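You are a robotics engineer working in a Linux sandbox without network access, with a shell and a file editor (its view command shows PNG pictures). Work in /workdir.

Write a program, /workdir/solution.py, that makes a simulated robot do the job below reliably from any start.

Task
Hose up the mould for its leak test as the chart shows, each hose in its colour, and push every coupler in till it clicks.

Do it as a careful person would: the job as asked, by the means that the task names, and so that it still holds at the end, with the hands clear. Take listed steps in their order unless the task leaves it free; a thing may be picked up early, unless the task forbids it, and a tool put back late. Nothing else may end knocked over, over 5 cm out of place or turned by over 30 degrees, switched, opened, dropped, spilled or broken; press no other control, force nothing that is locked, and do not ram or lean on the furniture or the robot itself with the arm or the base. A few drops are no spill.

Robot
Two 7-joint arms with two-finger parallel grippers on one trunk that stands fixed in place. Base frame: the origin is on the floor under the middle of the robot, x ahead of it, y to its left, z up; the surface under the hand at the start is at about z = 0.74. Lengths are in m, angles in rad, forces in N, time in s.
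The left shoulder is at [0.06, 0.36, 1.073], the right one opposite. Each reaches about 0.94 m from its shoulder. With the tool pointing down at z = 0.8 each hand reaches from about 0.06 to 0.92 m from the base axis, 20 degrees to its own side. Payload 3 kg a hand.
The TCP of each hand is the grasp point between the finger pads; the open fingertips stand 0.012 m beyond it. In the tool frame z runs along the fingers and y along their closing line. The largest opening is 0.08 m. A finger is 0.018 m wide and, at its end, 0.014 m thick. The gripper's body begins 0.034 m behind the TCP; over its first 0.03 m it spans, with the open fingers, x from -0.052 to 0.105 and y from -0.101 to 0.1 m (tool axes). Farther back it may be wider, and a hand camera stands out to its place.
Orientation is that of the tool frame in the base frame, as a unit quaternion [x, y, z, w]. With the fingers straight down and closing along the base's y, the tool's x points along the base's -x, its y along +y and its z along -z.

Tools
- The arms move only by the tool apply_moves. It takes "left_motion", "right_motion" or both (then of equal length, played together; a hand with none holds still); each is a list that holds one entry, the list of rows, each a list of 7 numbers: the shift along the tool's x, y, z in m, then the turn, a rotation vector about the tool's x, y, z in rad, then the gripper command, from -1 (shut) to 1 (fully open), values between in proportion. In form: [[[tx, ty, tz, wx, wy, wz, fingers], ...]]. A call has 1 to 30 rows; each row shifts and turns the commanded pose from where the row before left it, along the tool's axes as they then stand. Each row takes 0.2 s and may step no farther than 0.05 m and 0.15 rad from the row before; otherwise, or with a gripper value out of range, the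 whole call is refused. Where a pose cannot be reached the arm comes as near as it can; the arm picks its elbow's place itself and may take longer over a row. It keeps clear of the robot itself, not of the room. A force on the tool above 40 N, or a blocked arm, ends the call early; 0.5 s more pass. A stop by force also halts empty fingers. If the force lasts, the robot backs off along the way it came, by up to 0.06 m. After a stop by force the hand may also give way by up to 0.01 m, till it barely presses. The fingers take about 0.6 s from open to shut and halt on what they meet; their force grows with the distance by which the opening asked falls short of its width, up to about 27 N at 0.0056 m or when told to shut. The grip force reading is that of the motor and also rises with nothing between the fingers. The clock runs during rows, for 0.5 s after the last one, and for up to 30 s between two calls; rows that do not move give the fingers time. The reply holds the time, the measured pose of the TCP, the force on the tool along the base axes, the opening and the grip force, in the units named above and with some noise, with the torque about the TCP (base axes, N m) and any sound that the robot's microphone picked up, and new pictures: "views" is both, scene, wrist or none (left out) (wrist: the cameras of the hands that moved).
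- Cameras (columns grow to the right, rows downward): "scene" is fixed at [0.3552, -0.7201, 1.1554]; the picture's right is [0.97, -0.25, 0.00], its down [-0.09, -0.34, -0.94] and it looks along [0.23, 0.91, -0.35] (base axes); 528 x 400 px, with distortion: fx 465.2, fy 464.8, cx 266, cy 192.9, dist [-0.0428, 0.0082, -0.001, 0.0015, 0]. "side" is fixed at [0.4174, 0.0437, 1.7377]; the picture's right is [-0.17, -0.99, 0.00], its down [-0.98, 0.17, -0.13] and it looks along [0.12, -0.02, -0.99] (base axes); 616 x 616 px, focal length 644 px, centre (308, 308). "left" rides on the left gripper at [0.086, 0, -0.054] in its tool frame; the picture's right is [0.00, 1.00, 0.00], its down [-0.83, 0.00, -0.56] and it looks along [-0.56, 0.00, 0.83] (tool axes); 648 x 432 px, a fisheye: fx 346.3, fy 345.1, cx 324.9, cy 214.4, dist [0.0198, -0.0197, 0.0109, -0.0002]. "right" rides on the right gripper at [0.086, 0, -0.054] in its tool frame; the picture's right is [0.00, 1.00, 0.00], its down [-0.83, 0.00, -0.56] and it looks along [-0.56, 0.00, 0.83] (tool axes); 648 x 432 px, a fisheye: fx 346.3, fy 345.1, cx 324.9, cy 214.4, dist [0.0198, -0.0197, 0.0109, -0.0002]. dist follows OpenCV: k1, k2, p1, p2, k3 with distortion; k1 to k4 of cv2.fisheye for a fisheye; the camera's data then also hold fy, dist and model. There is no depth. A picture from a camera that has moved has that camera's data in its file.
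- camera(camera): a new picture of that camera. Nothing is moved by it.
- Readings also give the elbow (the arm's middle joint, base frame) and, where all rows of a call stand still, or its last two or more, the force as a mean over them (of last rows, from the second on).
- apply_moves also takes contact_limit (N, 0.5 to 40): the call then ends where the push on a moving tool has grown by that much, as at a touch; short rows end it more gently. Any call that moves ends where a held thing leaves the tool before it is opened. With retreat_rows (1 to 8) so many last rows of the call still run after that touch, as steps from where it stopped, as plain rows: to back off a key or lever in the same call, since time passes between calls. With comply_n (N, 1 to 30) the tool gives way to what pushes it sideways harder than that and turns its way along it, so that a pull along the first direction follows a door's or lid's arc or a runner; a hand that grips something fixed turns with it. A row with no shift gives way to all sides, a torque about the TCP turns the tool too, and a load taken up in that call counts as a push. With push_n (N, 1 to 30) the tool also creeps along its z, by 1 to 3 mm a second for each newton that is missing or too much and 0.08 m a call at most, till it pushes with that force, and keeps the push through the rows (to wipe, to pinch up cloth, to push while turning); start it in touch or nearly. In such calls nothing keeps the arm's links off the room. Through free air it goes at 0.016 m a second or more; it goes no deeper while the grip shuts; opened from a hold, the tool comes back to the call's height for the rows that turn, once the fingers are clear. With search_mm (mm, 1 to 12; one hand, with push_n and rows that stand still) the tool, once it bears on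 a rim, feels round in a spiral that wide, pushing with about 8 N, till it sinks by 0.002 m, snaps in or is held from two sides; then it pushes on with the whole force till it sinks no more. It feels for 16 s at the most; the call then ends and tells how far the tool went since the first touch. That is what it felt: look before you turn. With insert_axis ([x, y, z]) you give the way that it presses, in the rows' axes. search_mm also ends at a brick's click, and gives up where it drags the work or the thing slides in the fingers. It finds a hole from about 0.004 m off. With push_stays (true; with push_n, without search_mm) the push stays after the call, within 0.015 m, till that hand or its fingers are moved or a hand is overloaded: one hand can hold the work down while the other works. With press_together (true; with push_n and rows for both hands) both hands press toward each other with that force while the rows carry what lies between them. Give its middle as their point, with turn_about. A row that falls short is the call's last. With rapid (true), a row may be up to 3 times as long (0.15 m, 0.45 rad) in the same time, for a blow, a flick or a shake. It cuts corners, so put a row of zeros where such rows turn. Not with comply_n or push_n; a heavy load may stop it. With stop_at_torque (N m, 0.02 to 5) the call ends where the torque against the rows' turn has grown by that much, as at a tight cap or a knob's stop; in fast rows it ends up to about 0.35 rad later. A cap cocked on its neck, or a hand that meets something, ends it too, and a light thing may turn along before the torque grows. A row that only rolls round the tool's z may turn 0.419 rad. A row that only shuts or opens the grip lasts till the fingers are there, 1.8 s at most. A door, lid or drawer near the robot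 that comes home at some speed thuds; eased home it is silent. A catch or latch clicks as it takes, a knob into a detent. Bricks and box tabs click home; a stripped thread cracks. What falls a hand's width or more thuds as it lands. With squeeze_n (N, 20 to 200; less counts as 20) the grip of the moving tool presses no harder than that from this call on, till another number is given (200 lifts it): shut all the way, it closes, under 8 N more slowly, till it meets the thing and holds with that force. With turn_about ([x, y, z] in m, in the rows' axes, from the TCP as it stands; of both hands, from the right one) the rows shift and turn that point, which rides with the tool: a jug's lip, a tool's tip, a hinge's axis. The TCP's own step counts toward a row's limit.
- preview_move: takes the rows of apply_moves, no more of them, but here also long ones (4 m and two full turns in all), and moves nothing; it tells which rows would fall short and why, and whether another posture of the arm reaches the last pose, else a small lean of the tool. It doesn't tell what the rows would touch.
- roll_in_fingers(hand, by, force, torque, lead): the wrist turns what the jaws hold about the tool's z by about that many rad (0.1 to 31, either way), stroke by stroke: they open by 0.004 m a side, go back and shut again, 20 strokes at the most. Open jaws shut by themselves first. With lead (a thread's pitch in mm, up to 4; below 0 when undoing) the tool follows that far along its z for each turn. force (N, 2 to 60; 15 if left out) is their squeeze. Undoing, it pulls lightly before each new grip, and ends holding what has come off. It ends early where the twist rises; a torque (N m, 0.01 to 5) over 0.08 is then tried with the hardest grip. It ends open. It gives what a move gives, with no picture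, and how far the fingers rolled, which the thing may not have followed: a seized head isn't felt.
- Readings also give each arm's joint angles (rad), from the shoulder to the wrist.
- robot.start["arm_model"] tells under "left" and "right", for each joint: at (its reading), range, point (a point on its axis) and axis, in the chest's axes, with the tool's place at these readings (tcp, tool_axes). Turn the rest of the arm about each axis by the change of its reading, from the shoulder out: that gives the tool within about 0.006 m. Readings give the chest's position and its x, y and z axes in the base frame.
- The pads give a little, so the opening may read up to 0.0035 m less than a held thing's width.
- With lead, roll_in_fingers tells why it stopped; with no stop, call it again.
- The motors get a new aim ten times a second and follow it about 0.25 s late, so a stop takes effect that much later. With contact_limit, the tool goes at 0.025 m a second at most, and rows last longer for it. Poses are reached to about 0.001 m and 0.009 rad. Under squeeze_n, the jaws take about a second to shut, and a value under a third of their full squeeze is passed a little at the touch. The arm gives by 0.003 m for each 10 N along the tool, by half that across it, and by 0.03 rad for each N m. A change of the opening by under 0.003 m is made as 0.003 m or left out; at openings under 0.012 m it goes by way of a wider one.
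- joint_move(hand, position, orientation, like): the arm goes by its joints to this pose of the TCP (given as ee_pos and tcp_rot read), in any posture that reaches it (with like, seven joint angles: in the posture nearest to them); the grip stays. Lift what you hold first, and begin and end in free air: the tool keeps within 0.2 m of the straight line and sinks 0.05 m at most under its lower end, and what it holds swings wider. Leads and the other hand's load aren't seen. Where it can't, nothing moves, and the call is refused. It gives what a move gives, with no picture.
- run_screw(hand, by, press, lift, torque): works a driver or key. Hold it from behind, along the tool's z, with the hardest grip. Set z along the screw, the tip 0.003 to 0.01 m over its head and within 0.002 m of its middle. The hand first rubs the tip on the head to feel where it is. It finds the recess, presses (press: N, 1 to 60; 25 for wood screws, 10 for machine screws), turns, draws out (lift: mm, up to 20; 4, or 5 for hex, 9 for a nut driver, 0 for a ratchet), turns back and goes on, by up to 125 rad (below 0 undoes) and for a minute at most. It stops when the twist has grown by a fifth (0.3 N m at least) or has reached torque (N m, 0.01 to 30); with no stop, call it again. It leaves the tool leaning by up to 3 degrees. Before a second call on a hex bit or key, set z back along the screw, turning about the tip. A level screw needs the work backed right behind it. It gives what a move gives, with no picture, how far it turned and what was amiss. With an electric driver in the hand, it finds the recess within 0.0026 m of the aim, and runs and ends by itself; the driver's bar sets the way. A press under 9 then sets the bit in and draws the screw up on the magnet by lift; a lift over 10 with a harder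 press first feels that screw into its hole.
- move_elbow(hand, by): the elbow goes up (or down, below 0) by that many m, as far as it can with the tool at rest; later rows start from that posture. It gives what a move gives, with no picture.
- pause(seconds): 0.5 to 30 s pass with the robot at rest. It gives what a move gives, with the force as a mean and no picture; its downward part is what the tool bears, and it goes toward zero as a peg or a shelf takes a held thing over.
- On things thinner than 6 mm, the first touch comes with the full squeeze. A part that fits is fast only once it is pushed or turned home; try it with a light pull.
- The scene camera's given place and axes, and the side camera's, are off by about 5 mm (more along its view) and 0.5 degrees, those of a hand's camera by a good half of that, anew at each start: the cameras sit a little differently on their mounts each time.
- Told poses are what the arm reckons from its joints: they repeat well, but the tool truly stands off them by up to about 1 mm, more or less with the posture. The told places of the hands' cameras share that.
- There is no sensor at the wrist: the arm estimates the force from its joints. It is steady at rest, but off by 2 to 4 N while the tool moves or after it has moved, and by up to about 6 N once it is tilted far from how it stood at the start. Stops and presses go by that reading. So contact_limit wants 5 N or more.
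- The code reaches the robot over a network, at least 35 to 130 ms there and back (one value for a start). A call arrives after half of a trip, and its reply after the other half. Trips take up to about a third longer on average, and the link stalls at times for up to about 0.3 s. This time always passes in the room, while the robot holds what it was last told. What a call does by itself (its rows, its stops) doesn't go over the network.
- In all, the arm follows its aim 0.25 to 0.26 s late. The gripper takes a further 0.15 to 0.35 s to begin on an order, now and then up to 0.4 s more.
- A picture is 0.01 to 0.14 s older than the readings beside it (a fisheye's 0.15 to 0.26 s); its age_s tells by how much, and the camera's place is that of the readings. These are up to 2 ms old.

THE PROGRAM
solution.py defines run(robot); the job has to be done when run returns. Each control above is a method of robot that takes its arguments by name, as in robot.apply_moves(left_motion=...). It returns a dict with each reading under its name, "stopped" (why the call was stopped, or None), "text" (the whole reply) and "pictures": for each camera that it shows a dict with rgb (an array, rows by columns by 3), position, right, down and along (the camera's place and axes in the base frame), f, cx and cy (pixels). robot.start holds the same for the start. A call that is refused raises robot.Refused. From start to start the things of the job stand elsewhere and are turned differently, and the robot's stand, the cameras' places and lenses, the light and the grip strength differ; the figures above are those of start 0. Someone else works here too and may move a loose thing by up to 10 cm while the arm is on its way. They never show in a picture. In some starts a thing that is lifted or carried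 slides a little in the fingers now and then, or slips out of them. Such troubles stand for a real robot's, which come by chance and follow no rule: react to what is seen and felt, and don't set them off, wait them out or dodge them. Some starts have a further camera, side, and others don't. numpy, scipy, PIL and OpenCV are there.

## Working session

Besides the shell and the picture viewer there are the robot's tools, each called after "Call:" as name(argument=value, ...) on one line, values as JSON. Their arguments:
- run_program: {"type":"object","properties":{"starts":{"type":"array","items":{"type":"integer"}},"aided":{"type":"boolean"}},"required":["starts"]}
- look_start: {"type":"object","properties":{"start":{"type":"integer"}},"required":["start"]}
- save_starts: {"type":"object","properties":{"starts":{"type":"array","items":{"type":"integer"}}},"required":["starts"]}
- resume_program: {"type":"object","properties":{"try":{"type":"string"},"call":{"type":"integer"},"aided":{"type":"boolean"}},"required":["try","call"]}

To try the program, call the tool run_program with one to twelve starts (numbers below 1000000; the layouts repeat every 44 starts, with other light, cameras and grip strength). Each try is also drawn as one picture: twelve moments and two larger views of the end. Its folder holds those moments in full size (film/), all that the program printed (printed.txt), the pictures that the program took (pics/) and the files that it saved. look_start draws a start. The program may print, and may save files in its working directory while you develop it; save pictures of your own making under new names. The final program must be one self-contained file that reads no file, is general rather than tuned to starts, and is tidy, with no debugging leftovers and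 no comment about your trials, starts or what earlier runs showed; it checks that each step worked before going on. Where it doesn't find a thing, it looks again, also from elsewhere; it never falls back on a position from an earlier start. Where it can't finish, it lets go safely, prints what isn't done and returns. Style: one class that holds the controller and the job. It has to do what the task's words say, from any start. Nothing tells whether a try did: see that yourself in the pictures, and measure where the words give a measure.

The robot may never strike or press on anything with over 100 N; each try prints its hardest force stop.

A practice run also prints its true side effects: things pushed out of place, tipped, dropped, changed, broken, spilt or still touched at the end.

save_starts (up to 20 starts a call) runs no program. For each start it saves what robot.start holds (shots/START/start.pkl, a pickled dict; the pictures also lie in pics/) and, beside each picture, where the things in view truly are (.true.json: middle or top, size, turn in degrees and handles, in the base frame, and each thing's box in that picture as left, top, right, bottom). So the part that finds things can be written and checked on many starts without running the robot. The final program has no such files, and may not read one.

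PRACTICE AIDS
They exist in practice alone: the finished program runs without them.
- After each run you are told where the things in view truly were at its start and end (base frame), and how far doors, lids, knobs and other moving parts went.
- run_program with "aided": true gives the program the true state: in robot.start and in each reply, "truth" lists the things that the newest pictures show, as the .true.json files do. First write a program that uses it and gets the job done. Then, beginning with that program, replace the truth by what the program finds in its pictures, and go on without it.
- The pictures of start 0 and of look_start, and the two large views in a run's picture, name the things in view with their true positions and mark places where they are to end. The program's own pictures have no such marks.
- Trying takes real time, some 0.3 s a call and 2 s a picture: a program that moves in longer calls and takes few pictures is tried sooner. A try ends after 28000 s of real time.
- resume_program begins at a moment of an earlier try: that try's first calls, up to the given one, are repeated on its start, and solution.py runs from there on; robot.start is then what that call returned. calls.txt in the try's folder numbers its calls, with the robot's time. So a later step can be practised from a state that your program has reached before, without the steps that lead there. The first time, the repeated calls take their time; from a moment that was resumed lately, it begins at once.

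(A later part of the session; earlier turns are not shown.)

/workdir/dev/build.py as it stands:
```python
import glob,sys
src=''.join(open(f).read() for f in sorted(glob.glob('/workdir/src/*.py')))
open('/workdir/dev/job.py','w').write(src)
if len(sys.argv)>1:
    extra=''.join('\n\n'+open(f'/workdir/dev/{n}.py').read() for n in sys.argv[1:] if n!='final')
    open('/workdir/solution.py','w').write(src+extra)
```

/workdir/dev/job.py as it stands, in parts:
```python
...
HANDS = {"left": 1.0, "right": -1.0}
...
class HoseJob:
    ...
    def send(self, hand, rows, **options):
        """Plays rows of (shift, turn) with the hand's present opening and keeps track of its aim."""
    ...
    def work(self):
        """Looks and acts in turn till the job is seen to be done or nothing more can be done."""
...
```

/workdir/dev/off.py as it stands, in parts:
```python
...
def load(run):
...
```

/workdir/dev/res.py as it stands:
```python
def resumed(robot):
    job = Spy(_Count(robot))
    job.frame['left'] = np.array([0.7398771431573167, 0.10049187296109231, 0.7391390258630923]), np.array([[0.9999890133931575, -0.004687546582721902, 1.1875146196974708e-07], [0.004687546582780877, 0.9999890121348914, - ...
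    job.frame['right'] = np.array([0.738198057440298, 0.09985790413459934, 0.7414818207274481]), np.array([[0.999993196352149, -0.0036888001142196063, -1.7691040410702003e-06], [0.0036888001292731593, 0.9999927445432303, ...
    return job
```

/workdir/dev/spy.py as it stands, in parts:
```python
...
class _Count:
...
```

```bash
cd /workdir/dev && cat > mkres2.py <<'EOF'
from off import *
j,view,groups=load(sys.argv[1]);out='def resumed(robot):\n    job = Spy(_Count(robot))\n'
for h in HANDS:
    print(h,j.frame[h][0],np.degrees(Rotation.from_matrix(j.frame[h][1]).as_rotvec()),j.mount[h])
    out+=f'    job.frame[{h!r}] = np.array({j.frame[h][0].tolist()}), np.array({j.frame[h][1].tolist()}); job.mount[{h!r}] = np.array({j.mount[h].tolist()})\n'
open('/workdir/dev/res.py','w').write(out+'    return job\n')
EOF
python3 mkres2.py 045_start50085 && cat > x11.py <<'EOF'
def run(robot):
    job = resumed(robot)
    job.clicked = {'D', 'E', 'F', 'OUT 2', 'C', 'IN 2'}
    class Enough(Exception): pass
    plug = job.plug
    def stop(g, port, hose, first):
        if port != 'A' or job.cycle > 4: raise Enough
        plug(g, port, hose, first)
    job.plug = stop
    try: job.work()
    except Enough: pass
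    log('END', 't=%.0f' % job.reading['t'], 'cycles', job.cycle, [h.first for h in job.undone])
EOF
cd .. && python3 dev/build.py spy res x11 && tail -1 runs/045_start50085/calls.txt
```

```text
left [0.79  0.098 0.739] [-0.027 -0.     0.188] [-0.002  0.003 -0.001  0.002  0.002 -0.003]
right [0.79  0.101 0.741] [-0.011 -0.     0.273] [-0.003  0.001  0.001  0.003  0.005 -0.004]
439 1101.1 s apply_moves
```

Call:
resume_program(try="045_start50085", call=203, aided=true)

```text
start 50085: the program ran to its end; ended at 578 s after 31 calls; force stops 0; side effects: none; picture: runs/046_start50085/film.png
truly, at the start (base frame, m): blue hose middle [0.63, 0.126, 0.748]; blue coupler middle [0.73, 0.083, 0.749], turned -123.0 degrees; blue coupler middle [0.721, 0.06, 0.748], turned -117.0 degrees; blue hose middle [0.608, 0.151, 0.754]; blue coupler middle [0.683, 0.226, 0.749], turned 143.0 degrees; blue coupler middle [0.7, 0.209, 0.748], turned 115.0 degrees; red hose middle [0.64, 0.401, 0.744]; red coupler middle [0.744, 0.363, 0.748], turned -121.0 degrees; red coupler middle [0.722, 0.327, 0.748], turned -121.0 degrees; red hose middle [0.634, -0.009, 0.744]; red coupler middle [0.741, 0.017, 0.748], turned -87.0 degrees; red coupler middle [0.744, -0.025, 0.748], turned -87.0 degrees; black hose middle [0.638, -0.126, 0.744]; black coupler middle [0.721, -0.071, 0.748], turned -69.0 degrees; black coupler middle [0.737, -0.11, 0.748], turned -69.0 degrees; locating ring middle [0.575, 0.48, 0.745], turned -90.0 degrees
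truly, at the end (base frame, m): blue hose middle [0.671, 0.036, 0.771]; blue coupler middle [0.778, 0.09, 0.782], turned -90.0 degrees; blue coupler middle [0.778, -0.015, 0.782], turned -90.0 degrees; blue hose middle [0.652, 0.293, 0.759]; blue coupler middle [0.706, 0.179, 0.748], turned 39.0 degrees; blue coupler middle [0.778, 0.31, 0.782], turned 90.0 degrees; red hose middle [0.64, 0.401, 0.744]; red coupler middle [0.744, 0.363, 0.748], turned -121.0 degrees; red coupler middle [0.722, 0.327, 0.748], turned -121.0 degrees; red hose middle [0.679, -0.043, 0.77]; red coupler middle [0.778, 0.05, 0.782], turned -89.0 degrees; red coupler middle [0.778, -0.135, 0.782], turned -91.0 degrees; black hose middle [0.682, -0.074, 0.767]; black coupler middle [0.778, -0.055, 0.782], turned -90.0 degrees; black coupler middle [0.778, -0.095, 0.782], turned -90.0 degrees; guide bush middle [0.72, 0.48, 0.753], turned -90.0 degrees
```

```bash
cd /workdir && cp tmp/final_042.py solution.py && cut -c1-230 runs/046_start50085/log.txt
```

```text
SURVEY 1 call 10 t=529 10 F=OUT 2[-11 -10 s0.72 0.68 m0.00] | E=D[-12 -12 s0.55 0.61 m0.00] | C=IN 2[-11 -10 s0.68 0.67 m0.00] | blu(-94,109,8 y-9 p-1 s0.82)~blu(-90,143,8 y-13 p0 s0.83)m0.00 | red(-67,228,8 y-31 p-1 s0.85)~red(-4
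  plan cost 0.46 l blu(-90,143,8 y-13 p0 s0.83) b9 at[-98.5 145.2  16.5] yaw-13 tilt20 open21 slant0 
ACT 1 plug cost 0.46 l blu(-90,143,8 y-13 p0 s0.83) b9 at[-98.5 145.2  16.5] yaw-13 tilt20 open21 slant0 A
    11 t=535 take l [-123.9  150.4   87.6] F [-0.4 -0.4 -1.5] w20.7   
  there True [ 1.4 -1.   0. ] 0.55
    12 t=539 take l [-98.1 145.2  17. ] F [ 0.3 -0.4  0.9] w20.7   TRUE tip[-63.6  -2.8 -32. ] yaw-12.0 pit2.0 inhand[-4.6  1.3  9.6]
    13 t=541 take l [-98.1 145.2  16.9] F [ 0.5 -0.4  0.7] w14.8   TRUE tip[-63.7  -3.3 -32. ] yaw-13.0 pit2.0 inhand[-4.6  1.3  9.5]
    14 t=545 swing l [-75.  169.9  74.4] F [ 0.8 -0.6  0.2] w14.8   
    15 t=547 insert l [-47.4 209.2  49.7] F [-1.1 -0.9  0.7] w14.8   TRUE tip[-12.  -1.   1.] yaw-0.0 pit2.0 inhand[-5.2  1.5  9.5]
    16 t=549 insert l [-28.7 210.4  50. ] F [ 2.3 -0.2 -2.2] w14.8 TOUCH  TRUE tip[6. 0. 0.] yaw-0.0 pit-0.0 inhand[-4.6  1.2  9.5]
    17 t=551 push_home l [-18.1 210.5  49.7] F [-20.8  -0.1   2.3] w14.8  snap TRUE tip[16.   0.   0.5] yaw-0.0 pit1.0 inhand[-4.2  1.1  9. ]
    18 t=552 push_home l [-17.9 210.5  49.7] F [-11.2   0.1  -0.3] w14.8   TRUE tip[16.   0.   0.5] yaw-0.0 pit1.0 inhand[-4.   1.1  8.9]
    19 t=554 let_go l [-17.8 210.6  49.9] F [ 0.9 -0.7  0.6] w25.9   
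    20 t=555 let_go l [-38.1 210.4 116.2] F [-0.1  0.8 -1.9] w25.9   
SURVEY 2 call 31 t=578 10 F=OUT 2[-12 -11 s0.72 0.68 m0.00] | E=D[-11 -11 s0.54 0.57 m0.00] | C=IN 2[-10 -10 s0.69 0.66 m0.00] | blu(-84,79,8 y-52 p-1 s0.81)~blu@A(-10,210,42 y0 p0 s0.68)m0.00 | red(-67,227,8 y-30 p-0 s0.73)~red(-
  plan cost 0.04 l blu(-84,79,8 y-52 p-1 s0.81) b12 at[-91.6  88.5  16.5] yaw-52 tilt20 open30 slant0 
END t=578 cycles 2 ['A', 'OUT 1']
```

```bash
cd /workdir && cat > dev/x12.py <<'EOF'
def run(robot):
    job = resumed(robot)
    job.opening['left'] = 0.0; job.tag = 'insert'
    job.send('left', [[0.0] * 6])
    job.send('left', [[0.0] * 6])
EOF
python3 dev/build.py spy res x12; sed -n 286,322p runs/045_start50085/calls.txt | tr '\n' ';' | sed 's/ s apply_moves//g'
```

```text
286 715.6;287 721.4;288 725.6;289 726.8;290 731.0;291 733.5;292 735.2;293 752.5;294 754.3;295 756.1;296 758.0;297 759.8;298 761.6;299 763.5;300 765.4;301 767.2;302 769.0;303 770.9;304 771.7;305 774.2;306 780.9;307 782.8;308 784.0;309 786.7;310 788.4;311 789.9;312 792.0;313 793.4;314 795.3;315 797.2;316 799.1;317 800.9;318 803.4;319 806.6;320 808.4;321 810.3;322 813.2;
```

Call:
resume_program(try="045_start50085", call=218, aided=true)

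```text
start 50085: the program ran to its end; ended at 549 s after 2 calls; force stops 0; side effects: lt blue b is still touched; picture: runs/047_start50085/film.png
truly, at the start (base frame, m): blue hose middle [0.63, 0.126, 0.748]; blue coupler middle [0.73, 0.083, 0.749], turned -123.0 degrees; blue coupler middle [0.721, 0.06, 0.748], turned -117.0 degrees; blue hose middle [0.608, 0.151, 0.754]; blue coupler middle [0.683, 0.226, 0.749], turned 143.0 degrees; blue coupler middle [0.7, 0.209, 0.748], turned 115.0 degrees; red hose middle [0.64, 0.401, 0.744]; red coupler middle [0.744, 0.363, 0.748], turned -121.0 degrees; red coupler middle [0.722, 0.327, 0.748], turned -121.0 degrees; red hose middle [0.634, -0.009, 0.744]; red coupler middle [0.741, 0.017, 0.748], turned -87.0 degrees; red coupler middle [0.744, -0.025, 0.748], turned -87.0 degrees; black hose middle [0.638, -0.126, 0.744]; black coupler middle [0.721, -0.071, 0.748], turned -69.0 degrees; black coupler middle [0.737, -0.11, 0.748], turned -69.0 degrees; locating ring middle [0.575, 0.48, 0.745], turned -90.0 degrees
truly, at the end (base frame, m): blue hose middle [0.671, 0.036, 0.771]; blue coupler middle [0.778, 0.09, 0.782], turned -90.0 degrees; blue coupler middle [0.778, -0.015, 0.782], turned -90.0 degrees; blue hose middle [0.63, 0.283, 0.758]; blue coupler middle [0.704, 0.181, 0.748], turned 48.0 degrees; blue coupler middle [0.75, 0.309, 0.782], turned 90.0 degrees; red hose middle [0.64, 0.401, 0.744]; red coupler middle [0.744, 0.363, 0.748], turned -121.0 degrees; red coupler middle [0.722, 0.327, 0.748], turned -121.0 degrees; red hose middle [0.679, -0.043, 0.77]; red coupler middle [0.778, 0.05, 0.782], turned -89.0 degrees; red coupler middle [0.778, -0.135, 0.782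], turned -91.0 degrees; black hose middle [0.682, -0.074, 0.767]; black coupler middle [0.778, -0.055, 0.782], turned -90.0 degrees; black coupler middle [0.778, -0.095, 0.782], turned -90.0 degrees; guide bush middle [0.72, 0.48, 0.753], turned -90.0 degrees
```

Call:
resume_program(try="045_start50085", call=256, aided=true)

```text
start 50085: the program ran to its end; ended at 651 s after 2 calls; force stops 0; side effects: lt blue b is still touched; picture: runs/048_start50085/film.png
truly, at the start (base frame, m): blue hose middle [0.63, 0.126, 0.748]; blue coupler middle [0.73, 0.083, 0.749], turned -123.0 degrees; blue coupler middle [0.721, 0.06, 0.748], turned -117.0 degrees; blue hose middle [0.608, 0.151, 0.754]; blue coupler middle [0.683, 0.226, 0.749], turned 143.0 degrees; blue coupler middle [0.7, 0.209, 0.748], turned 115.0 degrees; red hose middle [0.64, 0.401, 0.744]; red coupler middle [0.744, 0.363, 0.748], turned -121.0 degrees; red coupler middle [0.722, 0.327, 0.748], turned -121.0 degrees; red hose middle [0.634, -0.009, 0.744]; red coupler middle [0.741, 0.017, 0.748], turned -87.0 degrees; red coupler middle [0.744, -0.025, 0.748], turned -87.0 degrees; black hose middle [0.638, -0.126, 0.744]; black coupler middle [0.721, -0.071, 0.748], turned -69.0 degrees; black coupler middle [0.737, -0.11, 0.748], turned -69.0 degrees; locating ring middle [0.575, 0.48, 0.745], turned -90.0 degrees
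truly, at the end (base frame, m): blue hose middle [0.671, 0.036, 0.771]; blue coupler middle [0.778, 0.09, 0.782], turned -90.0 degrees; blue coupler middle [0.778, -0.015, 0.782], turned -90.0 degrees; blue hose middle [0.632, 0.284, 0.757]; blue coupler middle [0.712, 0.19, 0.748], turned 53.0 degrees; blue coupler middle [0.75, 0.31, 0.782], turned 90.0 degrees; red hose middle [0.64, 0.401, 0.744]; red coupler middle [0.744, 0.363, 0.748], turned -121.0 degrees; red coupler middle [0.722, 0.327, 0.748], turned -121.0 degrees; red hose middle [0.679, -0.043, 0.77]; red coupler middle [0.778, 0.05, 0.782], turned -89.0 degrees; red coupler middle [0.778, -0.135, 0.782], turned -91.0 degrees; black hose middle [0.682, -0.074, 0.767]; black coupler middle [0.778, -0.055, 0.782], turned -90.0 degrees; black coupler middle [0.778, -0.095, 0.782], turned -90.0 degrees; guide bush middle [0.72, 0.48, 0.753], turned -90.0 degrees
```

```bash
cd /workdir && cp tmp/final_042.py solution.py && cut -c1-230 runs/047_start50085/log.txt runs/048_start50085/log.txt; grep -h -i "push_home\|insert" runs/03[13]_*/log.txt | wc -l; grep -l "SANK" runs/03[13]_*/log.txt | wc -l
```

```text
    1 t=548 insert l [-47.8 209.9  49.9] F [-0.5 -1.4  1.2] w14.8   TRUE tip[-12.  -1.   1.] yaw-0.0 pit2.0 inhand[-5.6  0.8  9.8]
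    2 t=549 insert l [-47.8 209.9  49.9] F [-0.7 -1.3  1.1] w14.8   TRUE tip[-12.  -1.   1.] yaw-0.0 pit2.0 inhand[-5.6  0.8  9.8]
    1 t=650 insert l [-47.1 210.7  50.2] F [-1.  -1.2  0.1] w14.8   TRUE tip[-12.3   0.    3.9] yaw-0.0 pit8.0 inhand[-4.8  0.9  9.8]
    2 t=651 insert l [-47.1 210.7  50.2] F [-1.1 -1.3 -0. ] w14.8   TRUE tip[-12.3   0.    3.9] yaw-0.0 pit8.0 inhand[-4.8  0.9  9.8]
471
12
```

```bash
cd /workdir && python3 dev/build.py spy res x12
```

```text
(no output)
```

Call:
resume_program(try="045_start50085", call=219, aided=true)

```text
start 50085: the program ran to its end; ended at 551 s after 2 calls; force stops 0; side effects: lt blue b is still touched; picture: runs/049_start50085/film.png
truly, at the start (base frame, m): blue hose middle [0.63, 0.126, 0.748]; blue coupler middle [0.73, 0.083, 0.749], turned -123.0 degrees; blue coupler middle [0.721, 0.06, 0.748], turned -117.0 degrees; blue hose middle [0.608, 0.151, 0.754]; blue coupler middle [0.683, 0.226, 0.749], turned 143.0 degrees; blue coupler middle [0.7, 0.209, 0.748], turned 115.0 degrees; red hose middle [0.64, 0.401, 0.744]; red coupler middle [0.744, 0.363, 0.748], turned -121.0 degrees; red coupler middle [0.722, 0.327, 0.748], turned -121.0 degrees; red hose middle [0.634, -0.009, 0.744]; red coupler middle [0.741, 0.017, 0.748], turned -87.0 degrees; red coupler middle [0.744, -0.025, 0.748], turned -87.0 degrees; black hose middle [0.638, -0.126, 0.744]; black coupler middle [0.721, -0.071, 0.748], turned -69.0 degrees; black coupler middle [0.737, -0.11, 0.748], turned -69.0 degrees; locating ring middle [0.575, 0.48, 0.745], turned -90.0 degrees
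truly, at the end (base frame, m): blue hose middle [0.671, 0.036, 0.771]; blue coupler middle [0.778, 0.09, 0.782], turned -90.0 degrees; blue coupler middle [0.778, -0.015, 0.782], turned -90.0 degrees; blue hose middle [0.639, 0.288, 0.758]; blue coupler middle [0.705, 0.181, 0.748], turned 45.0 degrees; blue coupler middle [0.762, 0.31, 0.783], turned 90.0 degrees; red hose middle [0.64, 0.401, 0.744]; red coupler middle [0.744, 0.363, 0.748], turned -121.0 degrees; red coupler middle [0.722, 0.327, 0.748], turned -121.0 degrees; red hose middle [0.679, -0.043, 0.77]; red coupler middle [0.778, 0.05, 0.782], turned -89.0 degrees; red coupler middle [0.778, -0.135, 0.782], turned -91.0 degrees; black hose middle [0.682, -0.074, 0.767]; black coupler middle [0.778, -0.055, 0.782], turned -90.0 degrees; black coupler middle [0.778, -0.095, 0.782], turned -90.0 degrees; knurled nut middle [0.788, 0.475, 0.748], turned 90.0 degrees
```

Call:
resume_program(try="045_start50085", call=220, aided=true)

```text
start 50085: the program ran to its end; ended at 568 s after 2 calls; force stops 0; side effects: lt blue b is still touched; picture: runs/050_start50085/film.png
truly, at the start (base frame, m): blue hose middle [0.63, 0.126, 0.748]; blue coupler middle [0.73, 0.083, 0.749], turned -123.0 degrees; blue coupler middle [0.721, 0.06, 0.748], turned -117.0 degrees; blue hose middle [0.608, 0.151, 0.754]; blue coupler middle [0.683, 0.226, 0.749], turned 143.0 degrees; blue coupler middle [0.7, 0.209, 0.748], turned 115.0 degrees; red hose middle [0.64, 0.401, 0.744]; red coupler middle [0.744, 0.363, 0.748], turned -121.0 degrees; red coupler middle [0.722, 0.327, 0.748], turned -121.0 degrees; red hose middle [0.634, -0.009, 0.744]; red coupler middle [0.741, 0.017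, 0.748], turned -87.0 degrees; red coupler middle [0.744, -0.025, 0.748], turned -87.0 degrees; black hose middle [0.638, -0.126, 0.744]; black coupler middle [0.721, -0.071, 0.748], turned -69.0 degrees; black coupler middle [0.737, -0.11, 0.748], turned -69.0 degrees; locating ring middle [0.575, 0.48, 0.745], turned -90.0 degrees
truly, at the end (base frame, m): blue hose middle [0.671, 0.036, 0.771]; blue coupler middle [0.778, 0.09, 0.782], turned -90.0 degrees; blue coupler middle [0.778, -0.015, 0.782], turned -90.0 degrees; blue hose middle [0.641, 0.288, 0.752]; blue coupler middle [0.707, 0.183, 0.748], turned 45.0 degrees; blue coupler middle [0.763, 0.308, 0.782], turned 88.0 degrees; red hose middle [0.64, 0.401, 0.744]; red coupler middle [0.744, 0.363, 0.748], turned -121.0 degrees; red coupler middle [0.722, 0.327, 0.748], turned -121.0 degrees; red hose middle [0.679, -0.043, 0.77]; red coupler middle [0.778, 0.05, 0.782], turned -89.0 degrees; red coupler middle [0.778, -0.135, 0.782], turned -91.0 degrees; black hose middle [0.682, -0.074, 0.767]; black coupler middle [0.778, -0.055, 0.782], turned -90.0 degrees; black coupler middle [0.778, -0.095, 0.782], turned -90.0 degrees; knurled nut middle [0.788, 0.475, 0.748], turned 90.0 degrees
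```

Call:
resume_program(try="045_start50085", call=291, aided=true)

```text
start 50085: the program ran to its end; ended at 735 s after 2 calls; force stops 0; side effects: lt blue b is still touched; picture: runs/051_start50085/film.png
truly, at the start (base frame, m): blue hose middle [0.63, 0.126, 0.748]; blue coupler middle [0.73, 0.083, 0.749], turned -123.0 degrees; blue coupler middle [0.721, 0.06, 0.748], turned -117.0 degrees; blue hose middle [0.608, 0.151, 0.754]; blue coupler middle [0.683, 0.226, 0.749], turned 143.0 degrees; blue coupler middle [0.7, 0.209, 0.748], turned 115.0 degrees; red hose middle [0.64, 0.401, 0.744]; red coupler middle [0.744, 0.363, 0.748], turned -121.0 degrees; red coupler middle [0.722, 0.327, 0.748], turned -121.0 degrees; red hose middle [0.634, -0.009, 0.744]; red coupler middle [0.741, 0.017, 0.748], turned -87.0 degrees; red coupler middle [0.744, -0.025, 0.748], turned -87.0 degrees; black hose middle [0.638, -0.126, 0.744]; black coupler middle [0.721, -0.071, 0.748], turned -69.0 degrees; black coupler middle [0.737, -0.11, 0.748], turned -69.0 degrees; locating ring middle [0.575, 0.48, 0.745], turned -90.0 degrees
truly, at the end (base frame, m): blue hose middle [0.671, 0.036, 0.771]; blue coupler middle [0.778, 0.09, 0.782], turned -90.0 degrees; blue coupler middle [0.778, -0.015, 0.782], turned -90.0 degrees; blue hose middle [0.632, 0.284, 0.757]; blue coupler middle [0.716, 0.196, 0.748], turned 56.0 degrees; blue coupler middle [0.75, 0.309, 0.783], turned 90.0 degrees; red hose middle [0.64, 0.401, 0.744]; red coupler middle [0.744, 0.363, 0.748], turned -121.0 degrees; red coupler middle [0.722, 0.327, 0.748], turned -121.0 degrees; red hose middle [0.679, -0.043, 0.77]; red coupler middle [0.778,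 0.05, 0.782], turned -89.0 degrees; red coupler middle [0.778, -0.135, 0.782], turned -91.0 degrees; black hose middle [0.682, -0.074, 0.767]; black coupler middle [0.778, -0.055, 0.782], turned -90.0 degrees; black coupler middle [0.778, -0.095, 0.782], turned -90.0 degrees; guide bush middle [0.72, 0.48, 0.753], turned -90.0 degrees
```

```bash
cd /workdir && cp tmp/final_042.py solution.py && for d in runs/049_* runs/05*_*; do echo $d; cut -c1-230 $d/log.txt; done
```

```text
runs/049_start50085
    1 t=550 insert l [-35.2 210.3  50.9] F [-0.7 -0.2  0.7] w14.8   TRUE tip[-0.1  0.   3. ] yaw-0.0 pit4.0 inhand[-5.   1.3  9.6]
    2 t=551 insert l [-35.2 210.2  50.8] F [-0.5 -0.3  0.7] w14.8   TRUE tip[-0.1  0.   3. ] yaw-0.0 pit4.0 inhand[-5.1  1.4  9.5]
runs/050_start50085
    1 t=567 insert l [-31.3 208.5  46.7] F [-7.1  0.5  0.2] w14.8   TRUE tip[-0.7 -2.9  9.6] yaw-2.0 pit20.0 inhand[-3.4  1.1  5.6]
    2 t=568 insert l [-31.3 208.5  46.7] F [-7.   0.7  0.1] w14.8   TRUE tip[-0.7 -2.9  9.6] yaw-2.0 pit20.0 inhand[-3.4  1.1  5.6]
runs/051_start50085
    1 t=734 insert l [-48.2 210.1  50.2] F [-0.7  0.8  0.5] w14.8   TRUE tip[-12.3  -1.    4.9] yaw-0.0 pit8.0 inhand[-6.2  0.5  9.3]
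    2 t=735 insert l [-48.2 210.1  50.2] F [-0.8  0.8  0.7] w14.8   TRUE tip[-12.3  -1.    4.9] yaw-0.0 pit8.0 inhand[-6.2  0.5  9.3]
```

```bash
cd /workdir && python3 dev/build.py final && for d in runs/04[2-5]_*; do cmp -s solution.py $d/solution.py || echo "differs $d"; done; echo checked; python3 -c "import ast;t=ast.parse(open('solution.py').read());print([n.name for n in t.body if isinstance(n,ast.ClassDef)])"; grep -c "open(\|truth\|Spy" solution.py
```

```text
checked
['HoseJob']
0
```

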